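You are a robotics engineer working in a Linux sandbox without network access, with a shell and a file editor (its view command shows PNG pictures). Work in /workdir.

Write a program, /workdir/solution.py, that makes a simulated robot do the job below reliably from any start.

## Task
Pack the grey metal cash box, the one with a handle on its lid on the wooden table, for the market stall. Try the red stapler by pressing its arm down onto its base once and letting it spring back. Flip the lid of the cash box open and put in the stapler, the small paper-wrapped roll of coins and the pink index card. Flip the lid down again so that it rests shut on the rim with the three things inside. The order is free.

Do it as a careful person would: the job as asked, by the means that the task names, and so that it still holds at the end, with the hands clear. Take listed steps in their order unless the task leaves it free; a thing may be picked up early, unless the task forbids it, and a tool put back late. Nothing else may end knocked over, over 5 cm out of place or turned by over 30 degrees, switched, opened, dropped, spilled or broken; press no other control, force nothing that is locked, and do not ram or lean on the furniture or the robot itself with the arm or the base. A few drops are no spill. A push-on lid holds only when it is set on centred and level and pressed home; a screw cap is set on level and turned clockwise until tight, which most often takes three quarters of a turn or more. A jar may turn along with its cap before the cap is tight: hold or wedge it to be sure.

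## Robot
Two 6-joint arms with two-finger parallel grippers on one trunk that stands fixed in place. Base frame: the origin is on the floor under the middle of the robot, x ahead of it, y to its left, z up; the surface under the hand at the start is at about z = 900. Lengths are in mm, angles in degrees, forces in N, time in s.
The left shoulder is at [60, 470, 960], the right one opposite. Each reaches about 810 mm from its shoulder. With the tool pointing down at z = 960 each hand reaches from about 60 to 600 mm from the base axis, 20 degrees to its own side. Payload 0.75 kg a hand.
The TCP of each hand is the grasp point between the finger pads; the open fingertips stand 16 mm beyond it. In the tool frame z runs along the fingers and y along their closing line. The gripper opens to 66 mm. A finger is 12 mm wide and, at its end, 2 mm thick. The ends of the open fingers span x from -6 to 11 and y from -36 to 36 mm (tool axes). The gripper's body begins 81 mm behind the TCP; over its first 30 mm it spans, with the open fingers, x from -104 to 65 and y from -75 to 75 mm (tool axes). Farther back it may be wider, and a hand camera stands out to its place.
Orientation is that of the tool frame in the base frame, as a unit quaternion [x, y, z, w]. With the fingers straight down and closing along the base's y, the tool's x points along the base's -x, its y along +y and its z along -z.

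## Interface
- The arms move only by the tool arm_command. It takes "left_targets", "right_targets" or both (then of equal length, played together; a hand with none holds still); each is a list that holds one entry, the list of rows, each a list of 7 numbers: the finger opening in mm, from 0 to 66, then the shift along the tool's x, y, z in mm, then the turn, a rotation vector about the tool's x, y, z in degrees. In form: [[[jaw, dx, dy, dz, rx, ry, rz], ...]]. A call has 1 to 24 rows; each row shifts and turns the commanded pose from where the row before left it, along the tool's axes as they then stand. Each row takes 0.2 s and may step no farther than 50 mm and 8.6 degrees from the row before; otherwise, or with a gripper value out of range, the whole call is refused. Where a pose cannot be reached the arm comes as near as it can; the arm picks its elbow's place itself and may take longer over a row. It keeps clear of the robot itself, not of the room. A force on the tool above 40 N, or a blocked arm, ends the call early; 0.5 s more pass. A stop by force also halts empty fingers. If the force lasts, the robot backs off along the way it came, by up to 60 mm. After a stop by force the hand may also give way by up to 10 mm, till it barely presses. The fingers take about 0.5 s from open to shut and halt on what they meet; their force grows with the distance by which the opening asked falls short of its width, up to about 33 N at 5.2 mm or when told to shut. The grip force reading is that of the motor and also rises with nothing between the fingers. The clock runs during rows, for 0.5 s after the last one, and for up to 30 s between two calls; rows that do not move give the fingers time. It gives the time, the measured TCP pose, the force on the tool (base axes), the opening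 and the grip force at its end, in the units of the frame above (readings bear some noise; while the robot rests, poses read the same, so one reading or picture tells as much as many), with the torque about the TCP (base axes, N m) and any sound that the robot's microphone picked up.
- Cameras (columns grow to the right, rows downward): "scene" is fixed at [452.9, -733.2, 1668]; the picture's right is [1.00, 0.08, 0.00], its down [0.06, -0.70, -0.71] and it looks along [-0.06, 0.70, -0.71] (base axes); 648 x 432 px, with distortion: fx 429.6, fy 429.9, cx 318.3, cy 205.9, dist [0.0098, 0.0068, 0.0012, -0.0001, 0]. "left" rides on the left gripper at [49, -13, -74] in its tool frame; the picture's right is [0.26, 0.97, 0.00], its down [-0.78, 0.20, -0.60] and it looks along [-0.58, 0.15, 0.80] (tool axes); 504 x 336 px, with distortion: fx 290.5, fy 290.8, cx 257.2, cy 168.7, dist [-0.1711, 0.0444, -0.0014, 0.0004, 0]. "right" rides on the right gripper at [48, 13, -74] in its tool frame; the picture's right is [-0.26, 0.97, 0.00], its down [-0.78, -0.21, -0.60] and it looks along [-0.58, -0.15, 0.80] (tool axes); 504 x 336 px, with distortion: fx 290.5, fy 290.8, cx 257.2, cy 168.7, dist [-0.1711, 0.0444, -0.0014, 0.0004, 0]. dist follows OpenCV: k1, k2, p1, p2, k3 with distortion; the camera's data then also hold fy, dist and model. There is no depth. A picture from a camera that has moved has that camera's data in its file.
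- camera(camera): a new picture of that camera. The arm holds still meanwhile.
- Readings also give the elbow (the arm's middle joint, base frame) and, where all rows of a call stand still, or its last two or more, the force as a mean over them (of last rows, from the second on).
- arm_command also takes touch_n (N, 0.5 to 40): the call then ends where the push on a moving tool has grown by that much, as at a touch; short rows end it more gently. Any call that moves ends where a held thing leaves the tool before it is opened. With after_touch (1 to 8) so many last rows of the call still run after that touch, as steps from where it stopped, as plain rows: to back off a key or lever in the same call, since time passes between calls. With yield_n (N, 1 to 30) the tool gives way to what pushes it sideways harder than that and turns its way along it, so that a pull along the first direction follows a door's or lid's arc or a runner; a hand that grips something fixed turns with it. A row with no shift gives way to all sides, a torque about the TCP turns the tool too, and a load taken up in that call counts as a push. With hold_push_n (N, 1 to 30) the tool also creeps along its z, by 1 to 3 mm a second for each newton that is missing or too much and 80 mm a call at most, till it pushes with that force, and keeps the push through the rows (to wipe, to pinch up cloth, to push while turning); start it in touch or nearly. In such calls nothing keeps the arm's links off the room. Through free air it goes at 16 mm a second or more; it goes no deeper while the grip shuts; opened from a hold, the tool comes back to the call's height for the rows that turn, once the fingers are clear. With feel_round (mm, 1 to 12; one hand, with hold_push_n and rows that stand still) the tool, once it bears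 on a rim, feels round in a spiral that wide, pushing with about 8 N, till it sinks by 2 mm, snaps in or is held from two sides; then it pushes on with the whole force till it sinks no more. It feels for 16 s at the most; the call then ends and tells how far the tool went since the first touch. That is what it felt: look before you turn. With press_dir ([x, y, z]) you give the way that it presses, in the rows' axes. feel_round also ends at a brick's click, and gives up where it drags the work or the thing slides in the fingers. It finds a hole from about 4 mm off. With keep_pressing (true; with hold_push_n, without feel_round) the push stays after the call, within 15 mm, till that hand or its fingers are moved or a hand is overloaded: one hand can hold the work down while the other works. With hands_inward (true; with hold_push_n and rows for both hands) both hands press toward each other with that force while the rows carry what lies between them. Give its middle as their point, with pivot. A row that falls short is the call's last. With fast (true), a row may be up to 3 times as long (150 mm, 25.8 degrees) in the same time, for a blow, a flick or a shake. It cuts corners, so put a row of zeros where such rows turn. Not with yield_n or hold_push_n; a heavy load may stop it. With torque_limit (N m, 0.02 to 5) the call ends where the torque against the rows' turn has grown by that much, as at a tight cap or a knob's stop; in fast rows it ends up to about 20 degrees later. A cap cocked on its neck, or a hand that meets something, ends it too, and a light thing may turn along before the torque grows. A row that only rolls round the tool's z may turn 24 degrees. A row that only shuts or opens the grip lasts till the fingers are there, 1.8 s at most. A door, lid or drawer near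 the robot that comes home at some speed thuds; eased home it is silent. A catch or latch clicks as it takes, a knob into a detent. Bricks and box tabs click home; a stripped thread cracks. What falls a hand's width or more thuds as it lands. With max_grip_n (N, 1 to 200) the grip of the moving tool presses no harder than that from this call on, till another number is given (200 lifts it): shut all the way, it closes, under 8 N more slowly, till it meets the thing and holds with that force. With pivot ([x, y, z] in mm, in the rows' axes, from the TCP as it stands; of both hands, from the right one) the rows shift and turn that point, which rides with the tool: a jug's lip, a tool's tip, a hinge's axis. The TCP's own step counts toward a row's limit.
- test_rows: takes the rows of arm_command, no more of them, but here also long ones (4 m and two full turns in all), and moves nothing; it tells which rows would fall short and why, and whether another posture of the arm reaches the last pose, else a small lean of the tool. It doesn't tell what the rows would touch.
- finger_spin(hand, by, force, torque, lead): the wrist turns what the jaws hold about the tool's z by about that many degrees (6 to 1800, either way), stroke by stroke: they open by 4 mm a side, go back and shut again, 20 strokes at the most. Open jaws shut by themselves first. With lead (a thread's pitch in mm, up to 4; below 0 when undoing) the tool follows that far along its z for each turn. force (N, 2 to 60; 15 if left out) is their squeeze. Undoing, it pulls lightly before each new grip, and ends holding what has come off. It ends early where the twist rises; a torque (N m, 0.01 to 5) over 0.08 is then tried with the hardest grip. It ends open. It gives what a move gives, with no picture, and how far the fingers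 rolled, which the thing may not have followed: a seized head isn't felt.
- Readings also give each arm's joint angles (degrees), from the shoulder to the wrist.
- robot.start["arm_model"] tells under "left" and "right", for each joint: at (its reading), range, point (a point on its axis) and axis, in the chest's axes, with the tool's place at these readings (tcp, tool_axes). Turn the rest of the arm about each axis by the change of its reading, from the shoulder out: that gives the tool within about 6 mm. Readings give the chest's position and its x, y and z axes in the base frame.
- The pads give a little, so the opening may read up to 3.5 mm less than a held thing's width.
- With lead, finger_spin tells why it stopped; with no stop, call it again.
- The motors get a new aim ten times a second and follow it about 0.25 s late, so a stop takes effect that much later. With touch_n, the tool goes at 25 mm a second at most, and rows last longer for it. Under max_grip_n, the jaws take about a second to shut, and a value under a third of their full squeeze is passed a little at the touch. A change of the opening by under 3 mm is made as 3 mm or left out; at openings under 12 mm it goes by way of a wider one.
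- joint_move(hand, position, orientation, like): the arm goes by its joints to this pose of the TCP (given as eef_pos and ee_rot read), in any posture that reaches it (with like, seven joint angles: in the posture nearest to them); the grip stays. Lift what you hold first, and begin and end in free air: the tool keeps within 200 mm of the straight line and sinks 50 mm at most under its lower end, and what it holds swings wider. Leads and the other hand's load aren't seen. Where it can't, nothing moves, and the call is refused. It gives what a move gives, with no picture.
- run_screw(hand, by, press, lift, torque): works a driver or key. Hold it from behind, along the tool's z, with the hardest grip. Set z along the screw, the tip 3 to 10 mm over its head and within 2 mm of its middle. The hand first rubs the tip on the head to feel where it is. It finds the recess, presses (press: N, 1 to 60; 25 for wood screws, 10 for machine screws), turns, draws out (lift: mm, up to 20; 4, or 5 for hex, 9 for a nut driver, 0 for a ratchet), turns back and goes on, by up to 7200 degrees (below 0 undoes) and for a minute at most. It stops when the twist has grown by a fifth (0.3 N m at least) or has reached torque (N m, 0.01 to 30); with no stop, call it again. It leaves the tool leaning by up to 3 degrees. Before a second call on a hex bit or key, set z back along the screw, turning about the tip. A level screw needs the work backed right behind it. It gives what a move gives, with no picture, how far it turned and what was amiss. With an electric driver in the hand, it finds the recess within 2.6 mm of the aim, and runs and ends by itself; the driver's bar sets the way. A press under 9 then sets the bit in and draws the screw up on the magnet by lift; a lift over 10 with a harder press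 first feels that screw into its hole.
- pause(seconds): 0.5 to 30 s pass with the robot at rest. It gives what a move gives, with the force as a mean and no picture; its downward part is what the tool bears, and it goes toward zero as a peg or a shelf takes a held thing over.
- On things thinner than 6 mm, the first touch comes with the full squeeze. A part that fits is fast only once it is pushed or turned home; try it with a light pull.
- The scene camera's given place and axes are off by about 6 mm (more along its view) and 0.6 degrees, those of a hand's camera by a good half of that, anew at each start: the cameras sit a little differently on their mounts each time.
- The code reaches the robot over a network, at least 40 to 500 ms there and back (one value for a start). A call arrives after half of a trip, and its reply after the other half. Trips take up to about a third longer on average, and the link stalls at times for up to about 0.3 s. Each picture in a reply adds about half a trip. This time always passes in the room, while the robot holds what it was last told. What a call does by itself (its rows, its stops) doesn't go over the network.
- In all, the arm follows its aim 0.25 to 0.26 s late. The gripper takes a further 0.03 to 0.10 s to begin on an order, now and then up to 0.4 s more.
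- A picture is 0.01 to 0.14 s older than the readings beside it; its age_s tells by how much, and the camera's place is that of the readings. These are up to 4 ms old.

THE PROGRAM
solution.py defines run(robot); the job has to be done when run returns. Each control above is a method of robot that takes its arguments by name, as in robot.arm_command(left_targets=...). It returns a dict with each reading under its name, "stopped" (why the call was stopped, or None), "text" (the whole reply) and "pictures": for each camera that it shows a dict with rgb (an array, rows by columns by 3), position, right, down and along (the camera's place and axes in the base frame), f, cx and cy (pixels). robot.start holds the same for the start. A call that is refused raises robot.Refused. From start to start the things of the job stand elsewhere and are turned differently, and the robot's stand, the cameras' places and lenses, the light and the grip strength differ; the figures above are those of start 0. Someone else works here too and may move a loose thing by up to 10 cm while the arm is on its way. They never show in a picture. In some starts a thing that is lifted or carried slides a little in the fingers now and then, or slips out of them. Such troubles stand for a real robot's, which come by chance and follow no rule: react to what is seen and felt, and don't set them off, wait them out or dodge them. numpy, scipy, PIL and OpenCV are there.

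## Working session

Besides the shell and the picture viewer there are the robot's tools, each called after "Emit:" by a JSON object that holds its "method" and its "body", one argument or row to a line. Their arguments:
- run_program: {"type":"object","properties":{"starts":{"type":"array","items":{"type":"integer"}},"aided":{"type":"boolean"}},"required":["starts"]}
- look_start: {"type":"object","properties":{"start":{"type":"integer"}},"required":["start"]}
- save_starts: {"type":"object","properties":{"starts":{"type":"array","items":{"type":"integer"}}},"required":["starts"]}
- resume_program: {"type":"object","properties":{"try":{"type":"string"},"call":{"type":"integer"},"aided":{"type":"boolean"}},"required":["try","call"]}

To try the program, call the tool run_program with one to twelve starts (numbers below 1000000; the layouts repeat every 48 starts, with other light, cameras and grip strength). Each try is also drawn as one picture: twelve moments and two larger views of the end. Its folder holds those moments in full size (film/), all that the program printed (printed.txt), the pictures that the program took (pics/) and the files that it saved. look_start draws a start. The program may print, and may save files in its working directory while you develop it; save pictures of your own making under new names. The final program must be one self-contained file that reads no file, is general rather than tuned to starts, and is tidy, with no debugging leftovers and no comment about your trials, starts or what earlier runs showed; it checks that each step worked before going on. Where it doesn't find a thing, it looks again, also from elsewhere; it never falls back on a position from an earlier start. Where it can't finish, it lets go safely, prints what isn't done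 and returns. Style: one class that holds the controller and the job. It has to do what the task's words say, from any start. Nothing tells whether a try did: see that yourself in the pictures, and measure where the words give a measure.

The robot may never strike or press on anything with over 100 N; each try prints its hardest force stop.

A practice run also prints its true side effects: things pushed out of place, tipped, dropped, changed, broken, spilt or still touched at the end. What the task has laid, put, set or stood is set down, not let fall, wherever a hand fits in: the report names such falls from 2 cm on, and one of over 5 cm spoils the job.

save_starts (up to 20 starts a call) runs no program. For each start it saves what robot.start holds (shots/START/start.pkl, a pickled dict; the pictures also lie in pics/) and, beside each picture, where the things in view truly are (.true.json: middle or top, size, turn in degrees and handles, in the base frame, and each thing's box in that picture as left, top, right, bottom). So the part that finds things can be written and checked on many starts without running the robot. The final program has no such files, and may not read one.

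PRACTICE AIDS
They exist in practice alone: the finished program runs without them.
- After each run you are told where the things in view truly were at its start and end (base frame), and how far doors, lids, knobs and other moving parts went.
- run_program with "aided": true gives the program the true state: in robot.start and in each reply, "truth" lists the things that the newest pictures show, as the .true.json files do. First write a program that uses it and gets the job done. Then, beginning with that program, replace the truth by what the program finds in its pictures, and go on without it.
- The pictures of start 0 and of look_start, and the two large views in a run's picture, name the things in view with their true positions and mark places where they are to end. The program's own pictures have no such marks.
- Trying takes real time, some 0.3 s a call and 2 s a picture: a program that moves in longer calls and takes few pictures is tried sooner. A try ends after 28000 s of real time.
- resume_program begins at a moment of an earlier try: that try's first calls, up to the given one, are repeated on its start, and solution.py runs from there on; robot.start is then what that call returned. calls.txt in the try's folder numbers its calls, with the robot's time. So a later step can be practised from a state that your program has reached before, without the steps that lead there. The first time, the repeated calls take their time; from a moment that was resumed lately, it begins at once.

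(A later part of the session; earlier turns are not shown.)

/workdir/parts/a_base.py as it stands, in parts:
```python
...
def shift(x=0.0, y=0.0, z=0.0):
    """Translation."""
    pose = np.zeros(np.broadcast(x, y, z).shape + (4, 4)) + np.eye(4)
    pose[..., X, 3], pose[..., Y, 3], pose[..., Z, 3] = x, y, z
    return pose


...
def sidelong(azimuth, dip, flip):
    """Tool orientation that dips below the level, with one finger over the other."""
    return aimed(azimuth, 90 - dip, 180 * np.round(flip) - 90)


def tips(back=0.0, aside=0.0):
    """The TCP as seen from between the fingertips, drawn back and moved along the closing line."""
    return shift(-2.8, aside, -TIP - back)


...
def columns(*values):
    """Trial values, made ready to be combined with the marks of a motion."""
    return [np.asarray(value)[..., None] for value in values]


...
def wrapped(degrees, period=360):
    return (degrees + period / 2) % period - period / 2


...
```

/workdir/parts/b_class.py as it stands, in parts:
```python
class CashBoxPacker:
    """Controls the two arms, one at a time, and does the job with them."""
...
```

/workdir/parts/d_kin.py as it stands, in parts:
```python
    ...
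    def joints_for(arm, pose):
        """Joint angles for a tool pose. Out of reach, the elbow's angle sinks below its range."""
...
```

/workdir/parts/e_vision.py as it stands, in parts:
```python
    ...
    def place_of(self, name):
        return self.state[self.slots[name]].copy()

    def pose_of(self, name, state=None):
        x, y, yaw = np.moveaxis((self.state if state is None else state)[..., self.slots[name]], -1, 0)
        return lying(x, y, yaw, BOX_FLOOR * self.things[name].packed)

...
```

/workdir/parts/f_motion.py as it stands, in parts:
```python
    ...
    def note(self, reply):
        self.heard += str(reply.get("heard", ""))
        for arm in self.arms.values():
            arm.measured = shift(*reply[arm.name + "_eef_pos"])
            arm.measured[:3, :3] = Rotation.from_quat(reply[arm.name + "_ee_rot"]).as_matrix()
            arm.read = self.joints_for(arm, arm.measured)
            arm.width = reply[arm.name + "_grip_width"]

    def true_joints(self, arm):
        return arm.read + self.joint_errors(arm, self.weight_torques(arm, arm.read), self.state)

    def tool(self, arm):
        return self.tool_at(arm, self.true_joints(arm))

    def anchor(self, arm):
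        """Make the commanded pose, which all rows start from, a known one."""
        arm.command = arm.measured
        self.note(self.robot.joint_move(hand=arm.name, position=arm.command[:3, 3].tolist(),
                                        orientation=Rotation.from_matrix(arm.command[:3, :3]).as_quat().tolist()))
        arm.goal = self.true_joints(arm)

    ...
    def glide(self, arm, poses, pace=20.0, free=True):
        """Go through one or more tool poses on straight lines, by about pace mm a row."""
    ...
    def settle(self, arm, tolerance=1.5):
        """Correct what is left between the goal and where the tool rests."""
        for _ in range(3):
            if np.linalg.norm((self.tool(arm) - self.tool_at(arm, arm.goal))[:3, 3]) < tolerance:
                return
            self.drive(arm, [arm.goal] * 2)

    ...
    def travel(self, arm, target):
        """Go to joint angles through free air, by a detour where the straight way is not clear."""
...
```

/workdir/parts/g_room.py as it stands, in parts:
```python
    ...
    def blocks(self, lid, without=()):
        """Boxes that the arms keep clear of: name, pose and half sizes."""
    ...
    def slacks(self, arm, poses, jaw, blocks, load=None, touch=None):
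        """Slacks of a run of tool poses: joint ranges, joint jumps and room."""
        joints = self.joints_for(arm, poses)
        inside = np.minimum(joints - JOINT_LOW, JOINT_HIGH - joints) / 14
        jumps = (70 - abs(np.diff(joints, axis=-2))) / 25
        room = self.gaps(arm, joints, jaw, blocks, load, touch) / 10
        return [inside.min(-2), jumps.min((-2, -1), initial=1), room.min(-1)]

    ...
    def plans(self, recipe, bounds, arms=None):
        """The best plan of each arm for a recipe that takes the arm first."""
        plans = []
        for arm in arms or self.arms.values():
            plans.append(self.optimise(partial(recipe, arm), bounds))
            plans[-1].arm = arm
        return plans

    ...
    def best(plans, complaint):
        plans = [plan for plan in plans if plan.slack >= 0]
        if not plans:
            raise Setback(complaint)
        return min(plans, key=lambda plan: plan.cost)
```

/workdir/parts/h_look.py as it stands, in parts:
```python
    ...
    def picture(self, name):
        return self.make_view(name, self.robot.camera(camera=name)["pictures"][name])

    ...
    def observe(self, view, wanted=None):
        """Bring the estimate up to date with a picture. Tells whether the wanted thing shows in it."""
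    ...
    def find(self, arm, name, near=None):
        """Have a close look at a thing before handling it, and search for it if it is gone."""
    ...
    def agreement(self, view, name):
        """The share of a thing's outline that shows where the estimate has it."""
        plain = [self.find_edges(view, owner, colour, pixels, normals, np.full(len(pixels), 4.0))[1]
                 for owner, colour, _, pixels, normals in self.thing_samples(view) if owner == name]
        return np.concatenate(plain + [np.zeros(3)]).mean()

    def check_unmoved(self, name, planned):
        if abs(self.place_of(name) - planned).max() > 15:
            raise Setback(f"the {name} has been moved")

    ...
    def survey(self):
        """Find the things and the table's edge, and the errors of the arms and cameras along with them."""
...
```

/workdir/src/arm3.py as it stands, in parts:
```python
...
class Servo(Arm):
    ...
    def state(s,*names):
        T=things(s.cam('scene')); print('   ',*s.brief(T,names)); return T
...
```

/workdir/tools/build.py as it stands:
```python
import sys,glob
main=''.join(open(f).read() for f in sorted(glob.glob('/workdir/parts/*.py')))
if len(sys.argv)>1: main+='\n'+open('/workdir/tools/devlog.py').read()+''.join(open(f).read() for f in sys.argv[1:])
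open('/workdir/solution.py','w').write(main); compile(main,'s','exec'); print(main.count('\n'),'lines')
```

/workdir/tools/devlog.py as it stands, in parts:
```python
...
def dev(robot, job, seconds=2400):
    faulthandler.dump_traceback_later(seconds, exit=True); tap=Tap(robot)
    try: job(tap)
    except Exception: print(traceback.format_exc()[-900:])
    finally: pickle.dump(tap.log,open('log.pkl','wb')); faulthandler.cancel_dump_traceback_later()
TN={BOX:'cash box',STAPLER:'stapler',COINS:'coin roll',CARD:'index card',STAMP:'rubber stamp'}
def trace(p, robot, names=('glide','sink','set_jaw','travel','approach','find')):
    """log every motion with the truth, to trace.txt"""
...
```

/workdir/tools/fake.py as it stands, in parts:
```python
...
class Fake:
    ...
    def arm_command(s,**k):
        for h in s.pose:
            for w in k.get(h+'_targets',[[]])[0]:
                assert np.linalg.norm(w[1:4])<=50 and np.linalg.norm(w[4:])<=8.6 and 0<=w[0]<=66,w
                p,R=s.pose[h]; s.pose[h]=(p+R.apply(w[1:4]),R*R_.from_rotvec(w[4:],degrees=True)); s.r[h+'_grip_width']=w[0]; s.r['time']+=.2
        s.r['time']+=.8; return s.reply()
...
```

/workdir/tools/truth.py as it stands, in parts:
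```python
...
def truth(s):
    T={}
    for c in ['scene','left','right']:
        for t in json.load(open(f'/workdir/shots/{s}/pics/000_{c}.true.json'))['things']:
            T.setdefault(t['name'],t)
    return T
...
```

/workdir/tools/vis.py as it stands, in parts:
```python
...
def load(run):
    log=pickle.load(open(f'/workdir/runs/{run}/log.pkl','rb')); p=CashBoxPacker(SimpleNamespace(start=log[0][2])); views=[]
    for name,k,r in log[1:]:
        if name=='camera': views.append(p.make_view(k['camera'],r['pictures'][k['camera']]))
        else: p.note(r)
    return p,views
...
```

View /workdir/runs/017_start8/film.png

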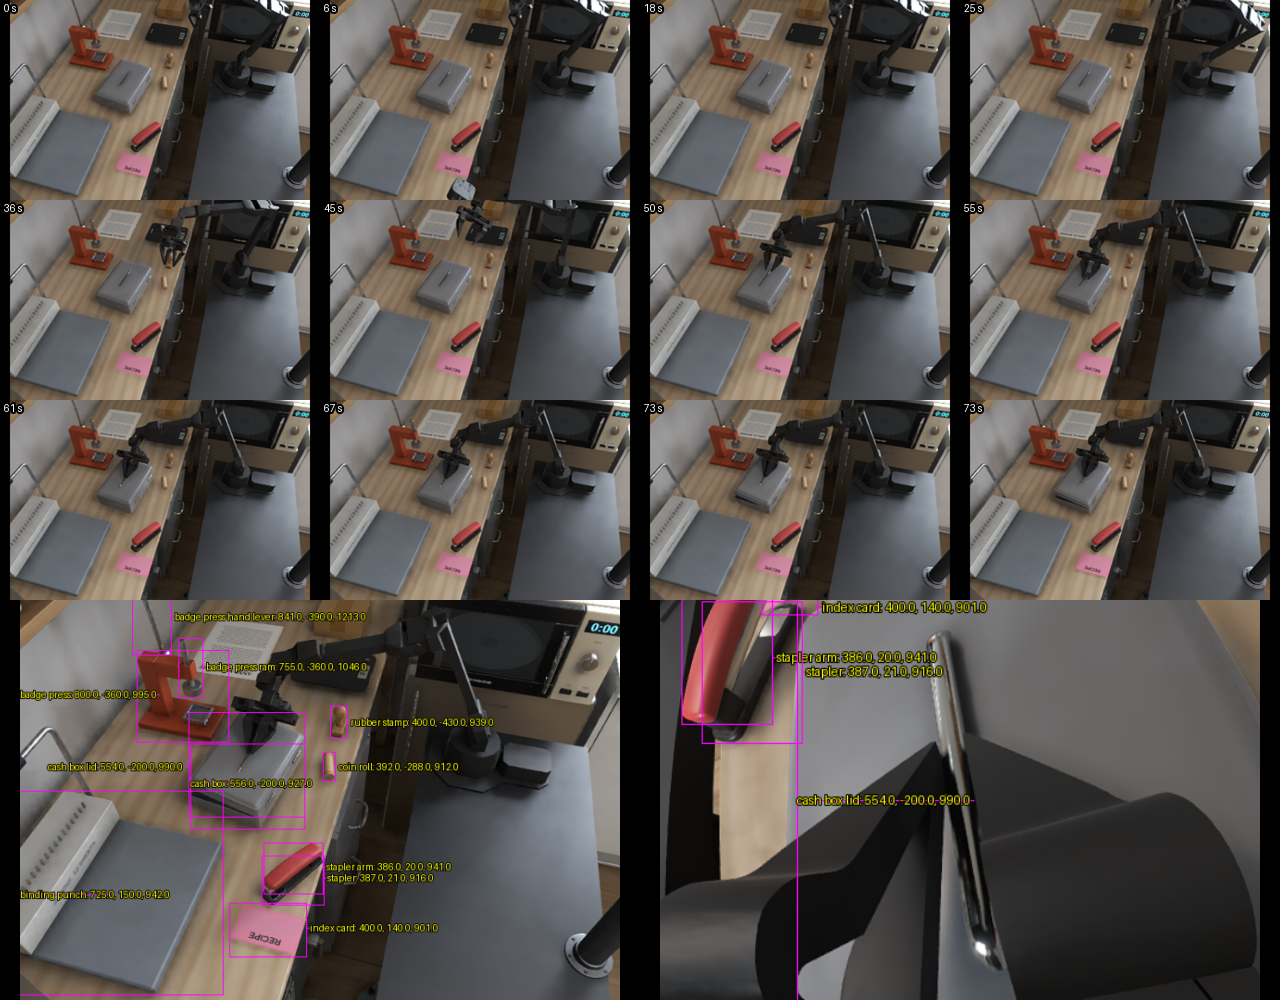

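```bash
cd /workdir
cat > exp/raw.py <<'EOF'
import numpy as np
from scipy.spatial.transform import Rotation as R
np.set_printoptions(precision=1, suppress=True, linewidth=200)
class Raw:
    """moves in the box frame (y to the front), on a resumed try"""
    def __init__(s,robot,h,jaw):
        s.robot,s.h,s.jaw=robot,h,jaw; st=robot.start; s.T={t['name']:t for t in st['truth']}
        s.B=R.from_euler('z',s.T['cash box']['yaw']+180,degrees=True).as_matrix(); s.b0=np.array(s.T['cash box']['centre'])
        s.M=R.from_quat(st[h+'_ee_rot']).as_matrix(); s.p0=np.array(st[h+'_eef_pos']); s.r=st
    def go(s,steps,say=True,**k):
        rows=[]
        for st in steps:
            st=list(st)+[0]*(6-len(st))
            if len(st)>6: s.jaw=st[6]
            w=s.M.T@s.B@st[3:6]; rows.append([float(s.jaw)]+(s.M.T@s.B@st[:3]).tolist()+w.tolist()); s.M=s.M@R.from_rotvec(np.radians(w)).as_matrix()
        r=s.r=s.robot.arm_command(**{s.h+'_targets':[rows]},**k); h=s.h
        s.T.update({t['name']:t for t in r['truth']}); b=s.T['cash box']; s.lid=s.T['cash box lid']['now']
        s.d=s.B.T@(r[h+'_eef_pos']-s.p0)
        if say: print(str(steps).replace(' ','')[:40],'d',s.d,'F',np.round(s.B.T@r[h+'_ft_force']).astype(int),'w',r[h+'_grip_width'],'lid',s.lid,np.round(s.B.T@(b['centre']-s.b0)).astype(int),b['yaw'],b['tilt'],r.get('heard',''),(r['stopped'] or '')[:70])
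        return r
EOF
cat > exp/j2.py <<'EOF'
def run(robot):
    a=Raw(robot,'right',56)
    a.go([(0,0,-10)]*3)
    for _ in range(3): a.go([(0,-2,0)])
    a.go([(0,-3,90),(0,-8,-25),(0,0,0)],fast=True)
    a.go([(0,0,0)])
EOF
cat exp/raw.py exp/j2.py > solution.py
```

```text
(no output)
```

Emit:
{"method": "resume_program", "body": {
  "try": "015_start34",
  "call": 27,
  "aided": true
}}

```text
start 34: the program ran to its end; ended at 62 s after 6 calls; force stops 0; side effects: cash box lid is still touched; picture: runs/020_start34/film.png
truly, at the start (base frame, mm): stapler arm middle [323.0, 40.0, 941.0], turned to -0.0 degrees (shut 0.0, open 9.0); cash box lid middle [523.0, -73.0, 976.0], turned to -0.0 degrees (shut 0.0, open 105.0); stapler middle [323.0, 39.0, 916.0], turned 70.0 degrees; cash box middle [523.0, -71.0, 926.0], turned -4.0 degrees; coin roll middle [321.0, -229.0, 912.0], turned -159.0 degrees; index card middle [385.0, 282.0, 901.0], turned 49.0 degrees; rubber stamp middle [350.0, -380.0, 939.0], turned 90.0 degrees; postal scale middle [420.0, -610.0, 909.0], turned -90.0 degrees; postal scale tare button middle [334.0, -665.0, 919.0], slid to -0.0 (shut 0.0, open 2.0); microwave door middle [6.0, -708.0, 1001.0], turned to 0.0 degrees (shut 0.0, open 100.0); badge press ram middle [705.0, -310.0, 1046.0], slid to -0.0 (shut 0.0, open 75.0)
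truly, at the end (base frame, mm): stapler arm middle [323.0, 40.0, 941.0], turned to -0.0 degrees (shut 0.0, open 9.0); cash box lid middle [522.0, -60.0, 981.0], turned to 0.1 degrees (shut 0.0, open 105.0); stapler middle [323.0, 39.0, 916.0], turned 70.0 degrees; cash box middle [522.0, -61.0, 931.0], turned -6.0 degrees; coin roll middle [321.0, -229.0, 912.0], turned -159.0 degrees; index card middle [385.0, 282.0, 901.0], turned 49.0 degrees; badge press ram middle [705.0, -310.0, 1046.0], slid to -0.0 (shut 0.0, open 75.0); rubber stamp middle [350.0, -380.0, 939.0], turned 90.0 degrees; badge press middle [750.0, -310.0, 995.0], turned -90.0 degrees; badge press hand lever middle [791.0, -340.0, 1213.0], turned to -0.0 degrees (shut 0.0, open 85.0); binding punch middle [675.0, 200.0, 942.0], turned -90.0 degrees
truly, parts that move: stapler arm turns from 0 (shut) to 9 (open) degrees: -0 at the start, -0 to -0 on the way, -0 at the end; cash box lid turns from 0 (shut) to 105 (open) degrees: -0 at the start, -0 to 0.1 on the way, 0.1 at the end; postal scale tare button slides from 0 (shut) to 2 (open) mm: -0 at the start, -0 to -0 on the way, -0 at the end; microwave door turns from 0 (shut) to 100 (open) degrees: 0 at the start, 0 to 0 on the way, 0 at the end; badge press ram slides from 0 (shut) to 75 (open) mm: -0 at the start, -0 to -0 on the way, -0 at the end; binding punch punch lever turns from 0 (shut) to 70 (open) degrees: -0 at the start, -0 to -0 on the way, -0 at the end; badge press hand lever turns from 0 (shut) to 85 (open) degrees: -0 at the start, -0 to -0 on the way, -0 at the end
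[(0,0,-10),(0,0,-10),(0,0,-10)] d [ -3.6  -2.4 -17.4] F [ 0  4 10] w 56.9 lid -0.0 [0 0 1] -3.0 0  
[(0,-2,0)] d [ -3.7  -2.4 -17.5] F [2 5 9] w 56.9 lid -0.0 [0 0 1] -3.0 0  
[(0,-2,0)] d [ -4.   -2.5 -17.6] F [ 9 11 10] w 57.3 lid -0.0 [0 0 1] -3.0 0  
[(0,-2,0)] d [ -4.5  -2.5 -17.9] F [14 14  9] w 57.8 lid -0.0 [0 0 1] -3.0 0  
[(0,-3,90),(0,-8,-25),(0,0,0)] d [ -3.2 -14.   16.3] F [ 1  5 -6] w 56.7 lid 0.1 [  2 -10   5] -6.0 3  
[(0,0,0)] d [ -3.2 -14.   16.3] F [ 1  5 -7] w 56.7 lid 0.1 [  2 -10   5] -6.0 3
```

Emit:
{"method": "resume_program", "body": {
  "try": "015_start10",
  "call": 24,
  "aided": true
}}

```text
start 10: the program ran to its end; ended at 65 s after 6 calls; force stops 0; side effects: cash box lid is still touched; picture: runs/021_start10/film.png
truly, at the start (base frame, mm): stapler arm middle [341.0, -30.0, 941.0], turned to -0.0 degrees (shut 0.0, open 9.0); cash box lid middle [569.0, -140.0, 976.0], turned to -0.0 degrees (shut 0.0, open 105.0); stapler middle [340.0, -29.0, 916.0], turned -45.0 degrees; cash box middle [569.0, -138.0, 926.0], turned 5.0 degrees; coin roll middle [399.0, -308.0, 912.0], turned 81.0 degrees; index card middle [375.0, 219.0, 901.0], turned 46.0 degrees; rubber stamp middle [350.0, -380.0, 939.0], turned 90.0 degrees; postal scale middle [420.0, -610.0, 909.0], turned -90.0 degrees; postal scale tare button middle [334.0, -665.0, 919.0], slid to -0.0 (shut 0.0, open 2.0); microwave door middle [6.0, -708.0, 1001.0], turned to 0.0 degrees (shut 0.0, open 100.0); badge press ram middle [705.0, -310.0, 1046.0], slid to -0.0 (shut 0.0, open 75.0)
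truly, at the end (base frame, mm): stapler arm middle [341.0, -30.0, 941.0], turned to -0.0 degrees (shut 0.0, open 9.0); cash box lid middle [569.0, -131.0, 978.0], turned to 0.1 degrees (shut 0.0, open 105.0); stapler middle [340.0, -29.0, 916.0], turned -45.0 degrees; cash box middle [568.0, -130.0, 927.0], turned 4.0 degrees; coin roll middle [399.0, -308.0, 912.0], turned 81.0 degrees; index card middle [375.0, 219.0, 901.0], turned 46.0 degrees; badge press ram middle [705.0, -310.0, 1046.0], slid to -0.0 (shut 0.0, open 75.0); badge press middle [750.0, -310.0, 995.0], turned -90.0 degrees; rubber stamp middle [350.0, -380.0, 939.0], turned 90.0 degrees
truly, parts that move: stapler arm turns from 0 (shut) to 9 (open) degrees: -0 at the start, -0 to -0 on the way, -0 at the end; cash box lid turns from 0 (shut) to 105 (open) degrees: -0 at the start, -0 to 0.1 on the way, 0.1 at the end; postal scale tare button slides from 0 (shut) to 2 (open) mm: -0 at the start, -0 to -0 on the way, -0 at the end; microwave door turns from 0 (shut) to 100 (open) degrees: 0 at the start, 0 to 0 on the way, 0 at the end; badge press ram slides from 0 (shut) to 75 (open) mm: -0 at the start, -0 to -0 on the way, -0 at the end; binding punch punch lever turns from 0 (shut) to 70 (open) degrees: -0 at the start, -0 to -0 on the way, -0 at the end; badge press hand lever turns from 0 (shut) to 85 (open) degrees: -0 at the start, -0 to -0 on the way, -0 at the end
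[(0,0,-10),(0,0,-10),(0,0,-10)] d [ -1.5  -2.2 -14.2] F [-4  4 13] w 57.0 lid -0.0 [0 0 1] 5.0 0  
[(0,-2,0)] d [ -1.5  -2.3 -14.4] F [-2  4 12] w 57.0 lid -0.0 [0 0 1] 5.0 0  
[(0,-2,0)] d [ -1.8  -2.6 -14.4] F [ 1  5 14] w 57.0 lid -0.0 [0 0 1] 5.0 0  
[(0,-2,0)] d [ -2.3  -2.9 -14.4] F [13  6 12] w 57.4 lid -0.0 [0 0 1] 5.0 0  
[(0,-3,90),(0,-8,-25),(0,0,0)] d [ -4.4 -11.8  11.9] F [-18   3  -4] w 56.7 lid 0.1 [ 0 -8  1] 4.0 1  
[(0,0,0)] d [ -4.5 -11.7  11.8] F [-17   4  -4] w 56.7 lid 0.1 [ 0 -8  1] 4.0 1
```

```bash
cd /workdir; cat >> tools/devlog.py <<'EOF'
def save(p, robot, name='state'):
    keep={k:v for k,v in vars(p).items() if k not in('robot','out') and not callable(v)}
    pickle.dump((keep,robot.truth),open('%s_%d.pkl'%(name,len(robot.log)-1),'wb')); print('saved at call',len(robot.log)-1)
def restore(robot, path):
    p=CashBoxPacker.__new__(CashBoxPacker); keep,truth=pickle.load(open(path,'rb')); vars(p).update(keep); p.robot=robot
    robot.truth={**truth,**robot.truth}; p.note(robot.start); return p
def true_place(robot,n):
    t=robot.truth[TN[n]]; return np.array([*t['centre'][:2],t['yaw']+180])
EOF
cat > exp/f4.py <<'EOF'
def job(robot):
    p=CashBoxPacker(robot); trace(p,robot)
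    for a in p.arms.values(): p.anchor(a)
    p.survey(); J=66.0
    def poses(marks,along,az,dip,flip):
        y,z=np.transpose(marks); along,az,dip,flip=columns(along,az,dip,flip)
        return p.pose_of(BOX)@shift(along,y,z)@sidelong(az-90,dip,flip)@tips(0,(2*np.round(flip)-1)*J/2)
    def recipe(arm,az,dip,flip):
        P=poses([(125,60),(100,27),(85,27),(80,90)],0,az,dip,flip)
        return p.slacks(arm,P,J,p.blocks(0,['lid']),touch={BOX:50}), (az/30)**2+((dip-15)/10)**2
    for _ in range(3):
        try:
            q=p.best(p.plans(recipe,[(-45,45),(14,24),(0,1)]),'no'); arm=q.arm
            pre=lambda: poses([(125,60)],0,*q.values)
            planned=p.place_of(BOX); p.find(arm,BOX,p.joints_for(arm,pre()[0])); p.check_unmoved(BOX,planned)
            p.travel(arm,p.joints_for(arm,pre()[0])); p.settle(arm); v=p.picture(arm.name); p.observe(v); p.agreement(v,BOX)
            if abs(wrapped(p.place_of(BOX)-true_place(robot,BOX))).max()<12: break
        except Setback as e: print(e)
    off=p.place_of(BOX)-true_place(robot,BOX); print(arm.name,q.values,wrapped(off)); p.q=q; p.off=off; save(p,robot)
    for a in (0,50,75,100,125,148):
        p.state[p.slots[BOX]]=true_place(robot,BOX)+off
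        P=poses([(100,60),(100,27),(90,27),(83,27)],14,*q.values)
        p.glide(arm,P[1]); p.glide(arm,P[2],5); p.glide(arm,P[3],3,False); z0=p.tool(arm)[2,3]; b0=true_place(robot,BOX)
        B=p.pose_of(BOX)[:3,:3]; p.heard=''
        if a==0: p.glide(arm,poses([(83,58),(77,85)],14,*q.values),5,False); r=robot.last
        else:
            steps=[(0,0,a),(0,-9,72-a),(0,0,0)]; rows=[[J]+(arm.command[:3,:3].T@B@s).tolist()+[0,0,0] for s in steps]
            r=robot.arm_command(**{arm.name+'_targets':[rows]},fast=True); p.note(r)
            arm.command=shift(*(B@[0,-9,72]))@arm.command; arm.goal=p.true_joints(arm)
            if r['stopped']: print(r['stopped'][:60]); p.anchor(arm)
        T=robot.truth; lid=T['cash box lid']['now']
        print(a,'dz %.0f'%(p.tool(arm)[2,3]-z0),'lid',lid,'tilt',T['cash box']['tilt'],'moved',B.T[:2,:2]@(true_place(robot,BOX)-b0)[:2],p.heard,'t%.1f'%r['time'])
        if lid>2 or 'click' in p.heard: break
        if T['cash box']['tilt']>0: p.glide(arm,shift(z=-25)@p.tool(arm),6,False)
        p.glide(arm,p.tool(arm)@shift(z=-25),free=False)
def run(robot): dev(robot,job,1500)
EOF
python3 tools/build.py exp/f4.py
```

```text
1484 lines
```

Emit:
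{"method": "run_program", "body": {
  "starts": [34,10,24,11,15,43],
  "aided": true
}}

```text
start 34: the program ran to its end; ended at 27 s after 15 calls; force stops 0; side effects: none; picture: runs/022_start34/film.png
truly, at the start (base frame, mm): stapler arm middle [323.0, 40.0, 941.0], turned to -0.0 degrees (shut 0.0, open 9.0); cash box lid middle [523.0, -73.0, 976.0], turned to -0.0 degrees (shut 0.0, open 105.0); stapler middle [323.0, 39.0, 916.0], turned 70.0 degrees; cash box middle [523.0, -71.0, 926.0], turned -4.0 degrees; coin roll middle [321.0, -229.0, 912.0], turned -159.0 degrees; index card middle [385.0, 282.0, 901.0], turned 49.0 degrees; rubber stamp middle [350.0, -380.0, 939.0], turned 90.0 degrees; postal scale middle [420.0, -610.0, 909.0], turned -90.0 degrees; postal scale tare button middle [334.0, -665.0, 919.0], slid to -0.0 (shut 0.0, open 2.0); microwave door middle [6.0, -708.0, 1001.0], turned to 0.0 degrees (shut 0.0, open 100.0); badge press ram middle [705.0, -310.0, 1046.0], slid to -0.0 (shut 0.0, open 75.0)
truly, at the end (base frame, mm): stapler arm middle [323.0, 40.0, 941.0], turned to -0.0 degrees (shut 0.0, open 9.0); cash box lid middle [523.0, -73.0, 976.0], turned to -0.0 degrees (shut 0.0, open 105.0); stapler middle [323.0, 39.0, 916.0], turned 70.0 degrees; cash box middle [523.0, -71.0, 926.0], turned -4.0 degrees; coin roll middle [321.0, -229.0, 912.0], turned -159.0 degrees; index card middle [385.0, 282.0, 901.0], turned 49.0 degrees; rubber stamp middle [350.0, -380.0, 939.0], turned 90.0 degrees; badge press ram middle [705.0, -310.0, 1046.0], slid to -0.0 (shut 0.0, open 75.0)
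truly, parts that move: stapler arm turns from 0 (shut) to 9 (open) degrees: -0 at the start, -0 to -0 on the way, -0 at the end; cash box lid turns from 0 (shut) to 105 (open) degrees: -0 at the start, -0 to -0 on the way, -0 at the end; postal scale tare button slides from 0 (shut) to 2 (open) mm: -0 at the start, -0 to -0 on the way, -0 at the end; microwave door turns from 0 (shut) to 100 (open) degrees: 0 at the start, 0 to 0 on the way, 0 at the end; badge press ram slides from 0 (shut) to 75 (open) mm: -0 at the start, -0 to -0 on the way, -0 at the end; binding punch punch lever turns from 0 (shut) to 70 (open) degrees: -0 at the start, -0 to -0 on the way, -0 at the end
no
no
no
Traceback (most recent call last):
  File "solution.py", line 1411, in dev
    try: job(tap)
         ~~~^^^^^
  File "solution.py", line 1467, in job
    off=p.place_of(BOX)-true_place(robot,BOX); print(arm.name,q.values,wrapped(off)); p.q=q; p.off=off; save(p,robot)
                                                     ^^^
UnboundLocalError: cannot access local variable 'arm' where it is not associated with a value

start 10: the program ran to its end; ended at 27 s after 15 calls; force stops 0; side effects: none; picture: runs/022_start10/film.png
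truly, at the start (base frame, mm): stapler arm middle [341.0, -30.0, 941.0], turned to -0.0 degrees (shut 0.0, open 9.0); cash box lid middle [569.0, -140.0, 976.0], turned to -0.0 degrees (shut 0.0, open 105.0); stapler middle [340.0, -29.0, 916.0], turned -45.0 degrees; cash box middle [569.0, -138.0, 926.0], turned 5.0 degrees; coin roll middle [399.0, -308.0, 912.0], turned 81.0 degrees; index card middle [375.0, 219.0, 901.0], turned 46.0 degrees; rubber stamp middle [350.0, -380.0, 939.0], turned 90.0 degrees; postal scale middle [420.0, -610.0, 909.0], turned -90.0 degrees; postal scale tare button middle [334.0, -665.0, 919.0], slid to -0.0 (shut 0.0, open 2.0); microwave door middle [6.0, -708.0, 1001.0], turned to 0.0 degrees (shut 0.0, open 100.0); badge press ram middle [705.0, -310.0, 1046.0], slid to -0.0 (shut 0.0, open 75.0)
truly, at the end (base frame, mm): stapler arm middle [341.0, -30.0, 941.0], turned to -0.0 degrees (shut 0.0, open 9.0); cash box lid middle [569.0, -140.0, 976.0], turned to -0.0 degrees (shut 0.0, open 105.0); stapler middle [340.0, -29.0, 916.0], turned -45.0 degrees; cash box middle [569.0, -138.0, 926.0], turned 5.0 degrees; coin roll middle [399.0, -308.0, 912.0], turned 81.0 degrees; index card middle [375.0, 219.0, 901.0], turned 46.0 degrees; rubber stamp middle [350.0, -380.0, 939.0], turned 90.0 degrees; badge press ram middle [705.0, -310.0, 1046.0], slid to -0.0 (shut 0.0, open 75.0); badge press hand lever middle [791.0, -340.0, 1213.0], turned to -0.0 degrees (shut 0.0, open 85.0)
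truly, parts that move: stapler arm turns from 0 (shut) to 9 (open) degrees: -0 at the start, -0 to -0 on the way, -0 at the end; cash box lid turns from 0 (shut) to 105 (open) degrees: -0 at the start, -0 to -0 on the way, -0 at the end; postal scale tare button slides from 0 (shut) to 2 (open) mm: -0 at the start, -0 to -0 on the way, -0 at the end; microwave door turns from 0 (shut) to 100 (open) degrees: 0 at the start, 0 to 0 on the way, 0 at the end; badge press ram slides from 0 (shut) to 75 (open) mm: -0 at the start, -0 to -0 on the way, -0 at the end; binding punch punch lever turns from 0 (shut) to 70 (open) degrees: -0 at the start, -0 to -0 on the way, -0 at the end; badge press hand lever turns from 0 (shut) to 85 (open) degrees: -0 at the start, -0 to -0 on the way, -0 at the end
no
no
no
Traceback (most recent call last):
  File "solution.py", line 1411, in dev
    try: job(tap)
         ~~~^^^^^
  File "solution.py", line 1467, in job
    off=p.place_of(BOX)-true_place(robot,BOX); print(arm.name,q.values,wrapped(off)); p.q=q; p.off=off; save(p,robot)
                                                     ^^^
UnboundLocalError: cannot access local variable 'arm' where it is not associated with a value

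start 24: the program ran to its end; ended at 51 s after 25 calls; force stops 0; side effects: cash box lid is still touched; picture: runs/022_start24/film.png
truly, at the start (base frame, mm): stapler arm middle [433.0, 118.0, 941.0], turned to -0.0 degrees (shut 0.0, open 9.0); cash box lid middle [490.0, -80.0, 976.0], turned to -0.0 degrees (shut 0.0, open 105.0); stapler middle [434.0, 117.0, 916.0], turned 138.0 degrees; cash box middle [490.0, -78.0, 926.0], turned -3.0 degrees; coin roll middle [410.0, -239.0, 912.0], turned 27.0 degrees; index card middle [437.0, 279.0, 901.0], turned 164.0 degrees; rubber stamp middle [400.0, -330.0, 939.0], turned 90.0 degrees; postal scale tare button middle [384.0, -615.0, 919.0], slid to -0.0 (shut 0.0, open 2.0); postal scale middle [470.0, -560.0, 909.0], turned -90.0 degrees; microwave door middle [56.0, -658.0, 1001.0], turned to 0.0 degrees (shut 0.0, open 100.0); outgoing parcel middle [500.0, -800.0, 934.0], turned 90.0 degrees
truly, at the end (base frame, mm): stapler arm middle [433.0, 118.0, 941.0], turned to -0.0 degrees (shut 0.0, open 9.0); cash box lid middle [490.0, -76.0, 990.0], turned to 8.9 degrees (shut 0.0, open 105.0); stapler middle [434.0, 117.0, 916.0], turned 138.0 degrees; cash box middle [490.0, -78.0, 927.0], turned -3.0 degrees; coin roll middle [410.0, -239.0, 912.0], turned 27.0 degrees; index card middle [437.0, 279.0, 901.0], turned 164.0 degrees; rubber stamp middle [400.0, -330.0, 939.0], turned 90.0 degrees; badge press ram middle [755.0, -260.0, 1046.0], slid to -0.0 (shut 0.0, open 75.0); badge press middle [800.0, -260.0, 995.0], turned -90.0 degrees; postal scale middle [470.0, -560.0, 909.0], turned -90.0 degrees; badge press hand lever middle [841.0, -290.0, 1213.0], turned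 to -0.0 degrees (shut 0.0, open 85.0)
truly, parts that move: stapler arm turns from 0 (shut) to 9 (open) degrees: -0 at the start, -0 to -0 on the way, -0 at the end; cash box lid turns from 0 (shut) to 105 (open) degrees: -0 at the start, -0 to 8.9 on the way, 8.9 at the end; postal scale tare button slides from 0 (shut) to 2 (open) mm: -0 at the start, -0 to -0 on the way, -0 at the end; microwave door turns from 0 (shut) to 100 (open) degrees: 0 at the start, 0 to 0 on the way, 0 at the end; badge press ram slides from 0 (shut) to 75 (open) mm: -0 at the start, -0 to -0 on the way, -0 at the end; badge press hand lever turns from 0 (shut) to 85 (open) degrees: -0 at the start, -0 to -0 on the way, -0 at the end
right [11.9 22.1  0.8] [-1.5 -4.  -0.6]
saved at call 21
0 dz 51 lid 8.7 tilt 0 moved [0. 0.]  t50.5

start 11: the program ran to its end; ended at 57 s after 26 calls; force stops 0; side effects: cash box lid is still touched; picture: runs/022_start11/film.png
truly, at the start (base frame, mm): stapler arm middle [395.0, -25.0, 941.0], turned to -0.0 degrees (shut 0.0, open 9.0); cash box lid middle [545.0, -167.0, 976.0], turned to -0.0 degrees (shut 0.0, open 105.0); stapler middle [395.0, -26.0, 916.0], turned 96.0 degrees; cash box middle [547.0, -167.0, 926.0], turned -86.0 degrees; coin roll middle [354.0, -207.0, 912.0], turned -99.0 degrees; index card middle [409.0, 217.0, 901.0], turned 117.0 degrees; rubber stamp middle [400.0, -430.0, 939.0], turned 90.0 degrees; postal scale tare button middle [384.0, -715.0, 919.0], slid to -0.0 (shut 0.0, open 2.0); postal scale middle [470.0, -660.0, 909.0], turned -90.0 degrees; microwave door middle [56.0, -758.0, 1001.0], turned to 0.0 degrees (shut 0.0, open 100.0)
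truly, at the end (base frame, mm): stapler arm middle [395.0, -25.0, 941.0], turned to -0.0 degrees (shut 0.0, open 9.0); cash box lid middle [551.0, -167.0, 990.0], turned to 8.9 degrees (shut 0.0, open 105.0); stapler middle [395.0, -26.0, 916.0], turned 96.0 degrees; cash box middle [549.0, -167.0, 927.0], turned -86.0 degrees; index card middle [409.0, 217.0, 901.0], turned 117.0 degrees; rubber stamp middle [400.0, -430.0, 939.0], turned 90.0 degrees; badge press ram middle [755.0, -360.0, 1046.0], slid to -0.0 (shut 0.0, open 75.0); badge press middle [800.0, -360.0, 995.0], turned -90.0 degrees; binding punch middle [725.0, 150.0, 942.0], turned -90.0 degrees
truly, parts that move: stapler arm turns from 0 (shut) to 9 (open) degrees: -0 at the start, -0 to -0 on the way, -0 at the end; cash box lid turns from 0 (shut) to 105 (open) degrees: -0 at the start, -0 to 8.9 on the way, 8.9 at the end; postal scale tare button slides from 0 (shut) to 2 (open) mm: -0 at the start, -0 to -0 on the way, -0 at the end; microwave door turns from 0 (shut) to 100 (open) degrees: 0 at the start, 0 to 0 on the way, 0 at the end; badge press ram slides from 0 (shut) to 75 (open) mm: -0 at the start, -0 to -0 on the way, -0 at the end; badge press hand lever turns from 0 (shut) to 85 (open) degrees: -0 at the start, -0 to -0 on the way, -0 at the end
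right [-25.6  19.6   0.3] [-7.4  3.8  1.1]
saved at call 22
0 dz 52 lid 8.9 tilt 0 moved [-0.2 -2. ]  t56.9

start 15: the program ran to its end; ended at 89 s after 43 calls; force stops 0; side effects: cash box was pushed out of place; cash box lid is still touched; picture: runs/022_start15/film.png
truly, at the start (base frame, mm): stapler arm middle [408.0, 57.0, 941.0], turned to -0.0 degrees (shut 0.0, open 9.0); cash box lid middle [497.0, -247.0, 976.0], turned to -0.0 degrees (shut 0.0, open 105.0); stapler middle [409.0, 58.0, 916.0], turned -154.0 degrees; cash box middle [499.0, -247.0, 926.0], turned -88.0 degrees; coin roll middle [357.0, -110.0, 912.0], turned -44.0 degrees; index card middle [353.0, 213.0, 901.0], turned 164.0 degrees; rubber stamp middle [350.0, -384.0, 939.0], turned 90.0 degrees; postal scale middle [420.0, -710.0, 909.0], turned -90.0 degrees; postal scale tare button middle [334.0, -765.0, 919.0], slid to -0.0 (shut 0.0, open 2.0); badge press ram middle [705.0, -314.0, 1046.0], slid to -0.0 (shut 0.0, open 75.0)
truly, at the end (base frame, mm): stapler arm middle [408.0, 57.0, 941.0], turned to -0.0 degrees (shut 0.0, open 9.0); cash box lid middle [548.0, -313.0, 998.0], turned to 14.3 degrees (shut 0.0, open 105.0); stapler middle [409.0, 58.0, 916.0], turned -154.0 degrees; cash box middle [542.0, -313.0, 927.0], turned -88.0 degrees; coin roll middle [357.0, -110.0, 912.0], turned -44.0 degrees; index card middle [353.0, 213.0, 901.0], turned 164.0 degrees; rubber stamp middle [350.0, -384.0, 939.0], turned 90.0 degrees; badge press ram middle [705.0, -314.0, 1046.0], slid to -0.0 (shut 0.0, open 75.0); badge press middle [750.0, -314.0, 995.0], turned -90.0 degrees; badge press hand lever middle [791.0, -344.0, 1213.0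], turned to -0.0 degrees (shut 0.0, open 85.0); postal scale middle [420.0, -710.0, 909.0], turned -90.0 degrees
truly, parts that move: stapler arm turns from 0 (shut) to 9 (open) degrees: -0 at the start, -0 to -0 on the way, -0 at the end; cash box lid turns from 0 (shut) to 105 (open) degrees: -0 at the start, -0 to 14.3 on the way, 14.3 at the end; postal scale tare button slides from 0 (shut) to 2 (open) mm: -0 at the start, -0 to -0 on the way, -0 at the end; badge press ram slides from 0 (shut) to 75 (open) mm: -0 at the start, -0 to -0 on the way, -0 at the end; binding punch punch lever turns from 0 (shut) to 70 (open) degrees: -0 at the start, -0 to -0 on the way, -0 at the end; badge press hand lever turns from 0 (shut) to 85 (open) degrees: -0 at the start, -0 to -0 on the way, -0 at the end
right [ 0.  17.5  0.1] [1.  3.1 0.5]
saved at call 22
0 dz 59 lid -0.0 tilt 0 moved [0. 0.]  t60.6
50 dz 50 lid 0.1 tilt 8 moved [-0.3 -7. ]  t68.9
75 dz 52 lid 0.1 tilt 8 moved [ 0.6 -6. ]  t78.8
100 dz 69 lid 14.3 tilt 0 moved [ 0.7 -5.1]  t88.8

start 43: the program ran to its end; ended at 89 s after 40 calls; force stops 0; side effects: cash box lid is still touched; picture: runs/022_start43/film.png
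truly, at the start (base frame, mm): stapler arm middle [358.0, 65.0, 941.0], turned to -0.0 degrees (shut 0.0, open 9.0); cash box lid middle [525.0, -130.0, 976.0], turned to -0.0 degrees (shut 0.0, open 105.0); stapler middle [358.0, 64.0, 916.0], turned 100.0 degrees; cash box middle [527.0, -130.0, 926.0], turned -94.0 degrees; coin roll middle [328.0, -144.0, 912.0], turned -51.0 degrees; index card middle [355.0, 237.0, 901.0], turned -39.0 degrees; rubber stamp middle [350.0, -377.0, 939.0], turned 90.0 degrees; postal scale middle [420.0, -710.0, 909.0], turned -90.0 degrees; postal scale tare button middle [334.0, -765.0, 919.0], slid to -0.0 (shut 0.0, open 2.0)
truly, at the end (base frame, mm): stapler arm middle [358.0, 65.0, 941.0], turned to -0.0 degrees (shut 0.0, open 9.0); cash box lid middle [544.0, -132.0, 988.0], turned to 7.4 degrees (shut 0.0, open 105.0); stapler middle [358.0, 64.0, 916.0], turned 100.0 degrees; cash box middle [542.0, -132.0, 927.0], turned -95.0 degrees; coin roll middle [328.0, -144.0, 912.0], turned -51.0 degrees; index card middle [355.0, 237.0, 901.0], turned -39.0 degrees; rubber stamp middle [350.0, -377.0, 939.0], turned 90.0 degrees; badge press ram middle [705.0, -307.0, 1046.0], slid to -0.0 (shut 0.0, open 75.0); badge press middle [750.0, -307.0, 995.0], turned -90.0 degrees; binding punch middle [675.0, 203.0, 942.0], turned -90.0 degrees
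truly, parts that move: stapler arm turns from 0 (shut) to 9 (open) degrees: -0 at the start, -0 to -0 on the way, -0 at the end; cash box lid turns from 0 (shut) to 105 (open) degrees: -0 at the start, -0 to 7.4 on the way, 7.4 at the end; postal scale tare button slides from 0 (shut) to 2 (open) mm: -0 at the start, -0 to -0 on the way, -0 at the end; binding punch punch lever turns from 0 (shut) to 70 (open) degrees: -0 at the start, -0 to -0 on the way, -0 at the end; badge press ram slides from 0 (shut) to 75 (open) mm: -0 at the start, -0 to -0 on the way, -0 at the end
right [-18.5  21.2   0.2] [-4.8 -2.4  0.2]
saved at call 24
0 dz 44 lid 0.2 tilt 6 moved [-0.9 -2.1]  t67.3
50 dz 39 lid 0.1 tilt 5 moved [ 0.4 -6. ]  t78.5
75 dz 47 lid 7.4 tilt 0 moved [ 0.4 -6. ]  t89.3
```

```bash
cd /workdir; cat runs/022_start15/trace.txt | cut -c1-190; cat runs/022_start43/trace.txt | tail -n 18 | cut -c1-190; tail -n 4 runs/014_start7/printed.txt | cut -c1-200
```

```text
3 set_jaw l p [ 299.8  470.5 1157.6] e [0. 0. 0.] F [0 0 4] el91 w 66.0 lid -0.0 arm -0.0 cas[499,-247,926,-88,0]  
4 travel l p [ 326.2  451.7 1191.8] e [ 2.8 -1.2 -1.9] F [ 4  0 -2] el90 w 66.0 lid -0.0 arm -0.0 cas[499,-247,926,-88,0]  
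5 set_jaw l p [ 326.2  451.7 1191.8] e [ 2.8 -1.2 -1.9] F [ 4  0 -2] el90 w 66.0 lid -0.0 arm -0.0 cas[499,-247,926,-88,0]  
6 travel l p [ 397.7  302.2 1251.6] e [-1.1  1.7  1.5] F [-1  2  7] el85 w 66.0 lid -0.0 arm -0.0 cas[499,-247,926,-88,0]  
9 travel l p [ 300.2  469.9 1157.1] e [ 0.4 -0.6 -0.5] F [-1 -1  3] el91 w 66.0 lid -0.0 arm -0.0 cas[499,-247,926,-88,0]  
9 set_jaw r p [ 300.3 -470.6 1157.1] e [0. 0. 0.] F [1 0 5] el91 w 66.0 lid -0.0 arm -0.0 cas[499,-247,926,-88,0]  
10 travel r p [ 370.1 -388.1 1196.3] e [-0.7  0.   1.2] F [-10   0  -8] el85 w 66.0 lid -0.0 arm -0.0 cas[499,-247,926,-88,0]  
11 set_jaw r p [ 370.1 -388.1 1196.3] e [-0.7  0.   1.2] F [-10   0  -8] el85 w 66.0 lid -0.0 arm -0.0 cas[499,-247,926,-88,0]  
12 travel r p [ 285.  -350.6 1287.4] e [ 4.8  0.2 -3.6] F [ 6 -3 10] el85 w 66.0 lid -0.0 arm -0.0 cas[499,-247,926,-88,0]  
13 set_jaw r p [ 285.  -350.6 1287.4] e [ 4.8  0.2 -3.6] F [ 6 -3 10] el85 w 66.0 lid -0.0 arm -0.0 cas[499,-247,926,-88,0]  
14 travel r p [ 364.1 -219.6 1231.3] e [-0.  -1.2 -0. ] F [ 1 -1  8] el92 w 66.0 lid -0.0 arm -0.0 cas[499,-247,926,-88,0]  
15 set_jaw r p [ 365.7 -220.1 1235.1] e [ 1.6 -1.7  3.8] F [ 1 -1  8] el92 w 66.0 lid -0.0 arm -0.0 cas[499,-247,926,-88,0]  
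16 travel r p [ 292.6 -255.9 1085.4] e [ 0.6 -0.4  1.5] F [11  6  4] el109 w 66.0 lid -0.0 arm -0.0 cas[499,-247,926,-88,0]  
17  set_jaw r p [ 292.9 -254.2 1085.5] e [0.9 1.3 1.5] F [11  6  4] el109 w 66.0 lid -0.0 arm -0.0 cas[499,-247,926,-88,0]  
18  travel r p [ 341.8 -186.8 1121.9] e [-1.4 -1.3 -1.1] F [ 7 11  6] el112 w 66.0 lid -0.0 arm -0.0 cas[499,-247,926,-88,0]  
19 find cash box err [0.4 1.8 0.9]
21 travel r p [ 369.  -248.   997.2] e [-0.1  1.   0.9] F [ 0 -1  5] el140 w 66.0 lid -0.0 arm -0.0 cas[499,-247,926,-88,0]  
  agreement cash box 0.21
23 glide r p [ 394.5 -232.9  962. ] e [ 0.4 -1.3 -1.2] F [-7 -9  4] el136 w 66.0 lid -0.0 arm -0.0 cas[516,-312,927,-88,0]  
24 glide r p [ 404.1 -231.3  962.2] e [ 0.  -0.1 -1.1] F [-9 -9  1] el135 w 66.0 lid -0.0 arm -0.0 cas[516,-312,927,-88,0]  
25 glide r p [ 411.2 -229.1  962.2] e [ 0.1  1.7 -1.1] F [-8 -9  3] el134 w 66.0 lid -0.0 arm -0.0 cas[516,-312,927,-88,0]  
26 glide r p [ 416.9 -230.  1020.8] e [-0.2  0.6 -0.5] F [ -2   1 -11] el129 w 66.0 lid -0.0 arm -0.0 cas[516,-312,927,-88,0]  
27 glide r p [ 393.5 -231.7 1025.7] e [ 0.4 -0.6 -2.7] F [11 11 -3] el131 w 66.0 lid -0.0 arm -0.0 cas[516,-312,927,-88,0]  
28 glide r p [ 409.  -295.7  960.5] e [-2.1  0.9 -2.8] F [0 2 6] el144 w 66.0 lid -0.0 arm -0.0 cas[516,-312,927,-88,0]  
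29 glide r p [ 421.1 -296.3  963.2] e [-0.  -0.2 -0.1] F [-11  -7   3] el143 w 66.0 lid -0.0 arm -0.0 cas[516,-312,927,-88,0]  
30 glide r p [ 430.1 -295.4  962.8] e [ 2.   0.4 -0.5] F [-11  -6   1] el141 w 66.0 lid -0.0 arm -0.0 cas[516,-312,927,-88,0]  
32 glide r p [ 441.8 -294.3  983.9] e [ 1.8 -1.7 -3.5] F [ 0 -2  7] el137 w 66.0 lid -0.0 arm -0.0 cas[528,-314,927,-87,0]  
33 glide r p [ 418.6 -294.9  991.2] e [ 0.2  0.4 -1.3] F [12  8 -4] el140 w 66.0 lid -0.0 arm -0.0 cas[528,-314,927,-87,0]  
34 glide r p [ 423.8 -300.4  962.3] e [ 0.9  0.  -1. ] F [1 1 8] el143 w 66.0 lid -0.0 arm -0.0 cas[528,-314,927,-87,0]  
35 glide r p [ 435.1 -299.6  963.2] e [ 2.2  0.2 -0.1] F [-11  -6   2] el142 w 66.0 lid -0.0 arm -0.0 cas[528,-314,927,-87,0]  
36 glide r p [ 440.7 -298.1  961.9] e [ 0.9  1.4 -1.3] F [-9 -4  2] el141 w 66.0 lid -0.0 arm -0.0 cas[528,-314,927,-87,0]  
38 glide r p [ 450.6 -299.4  989.3] e [ 0.4 -1.1  0.1] F [0 4 7] el137 w 66.0 lid -0.0 arm -0.0 cas[537,-314,927,-87,0]  
39 glide r p [ 427.3 -303.1  996.2] e [ 0.2 -2.  -1.5] F [11  8 -4] el140 w 66.0 lid -0.0 arm -0.0 cas[537,-314,927,-87,0]  
40 glide r p [ 432.4 -299.9  963. ] e [ 0.5  0.5 -0.2] F [2 1 7] el142 w 66.0 lid -0.0 arm -0.0 cas[537,-314,927,-87,0]  
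41 glide r p [ 442.3 -299.1  961.3] e [ 0.4  0.7 -1.9] F [-10  -5   0] el140 w 66.0 lid -0.0 arm -0.0 cas[537,-314,927,-87,0]  
42 glide r p [ 449.6 -299.6  964.1] e [ 0.8 -0.2  0.8] F [-11  -6   2] el139 w 66.0 lid -0.0 arm -0.0 cas[537,-314,927,-87,0]  
20  travel r p [ 365.   -57.9 1128.1] e [-1.6  1.2 -1.3] F [ -8 -14  -8] el70 w 66.0 lid -0.0 arm -0.0 cas[527,-130,926,-94,0]  
21 find cash box err [-5.6 -3.8  0.1]
22 travel r p [ 394.  -121.2  995.5] e [-1.   0.4 -1.1] F [ 1 -2  3] el90 w 66.0 lid -0.0 arm -0.0 cas[527,-130,926,-94,0]  
  agreement cash box 0.16
25 glide r p [ 421.5 -107.7  963.3] e [-0.2  0.3 -0.3] F [ -8 -13   2] el86 w 66.0 lid -0.0 arm -0.0 cas[527,-130,926,-94,0]  
26 glide r p [ 431.6 -108.5  963.6] e [-0.   0.2  0. ] F [ -7 -12   2] el85 w 66.0 lid -0.0 arm -0.0 cas[527,-130,926,-94,0]  
27 glide r p [ 438.8 -108.4  962.7] e [ 0.2  0.7 -0.9] F [-10 -15   1] el84 w 66.0 lid -0.0 arm -0.0 cas[527,-130,927,-94,0]  
28 glide r p [ 443.4 -108.5 1007. ] e [ -1.2   1.  -14.6] F [  2   2 -16] el79 w 66.0 lid 0.2 arm -0.0 cas[529,-131,935,-94,6]  
29 glide r p [ 441.6 -107.9  978.2] e [-1.7  0.6 -3.8] F [-2  3  5] el81 w 66.0 lid -0.0 arm -0.0 cas[530,-131,927,-94,0]  
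30 glide r p [419.7 -97.2 987.2] e [-0.8  1.6 -1. ] F [ 1 -1 -9] el80 w 66.0 lid -0.0 arm -0.0 cas[530,-131,927,-94,0]  
31 glide r p [ 424.2 -108.4  962.6] e [-0.4  0.5 -0.9] F [-1  3  5] el86 w 66.0 lid -0.0 arm -0.0 cas[530,-131,927,-94,0]  
32 glide r p [ 435.  -109.5  963.9] e [0.4 0.1 0.3] F [ -9 -13   2] el85 w 66.0 lid -0.0 arm -0.0 cas[530,-131,927,-94,0]  
33 glide r p [ 441.6 -109.5  964.3] e [-0.1  0.6  0.7] F [-10 -14   2] el84 w 66.0 lid -0.0 arm -0.0 cas[530,-131,927,-94,0]  
35 glide r p [ 447.9 -102.8  977.5] e [-1.5  0.6 -1.2] F [-2  4  6] el79 w 66.0 lid -0.0 arm -0.0 cas[536,-132,927,-94,0]  
36 glide r p [424.9 -94.8 982.9] e [-1.6 -1.2 -3.7] F [ 6 10 -6] el79 w 66.0 lid -0.0 arm -0.0 cas[536,-132,927,-94,0]  
37 glide r p [ 429.8 -110.1  965.1] e [-0.8 -0.2  1.6] F [ 8 17 -4] el86 w 66.0 lid -0.0 arm -0.0 cas[536,-132,927,-94,0]  
38 glide r p [ 441.7 -110.9  963.1] e [ 1.  -0.3 -0.5] F [ -9 -13   2] el84 w 66.0 lid -0.0 arm -0.0 cas[536,-132,927,-94,0]  
39 glide r p [ 447.3 -110.9  964. ] e [-0.3  0.2  0.5] F [ -9 -12   2] el84 w 66.0 lid -0.0 arm -0.0 cas[536,-132,927,-94,0]  
  File "solution.py", line 984, in approach
    raise Setback(f"the {name} does not show where it was")
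<run_path>.Setback: the cash box does not show where it was
```

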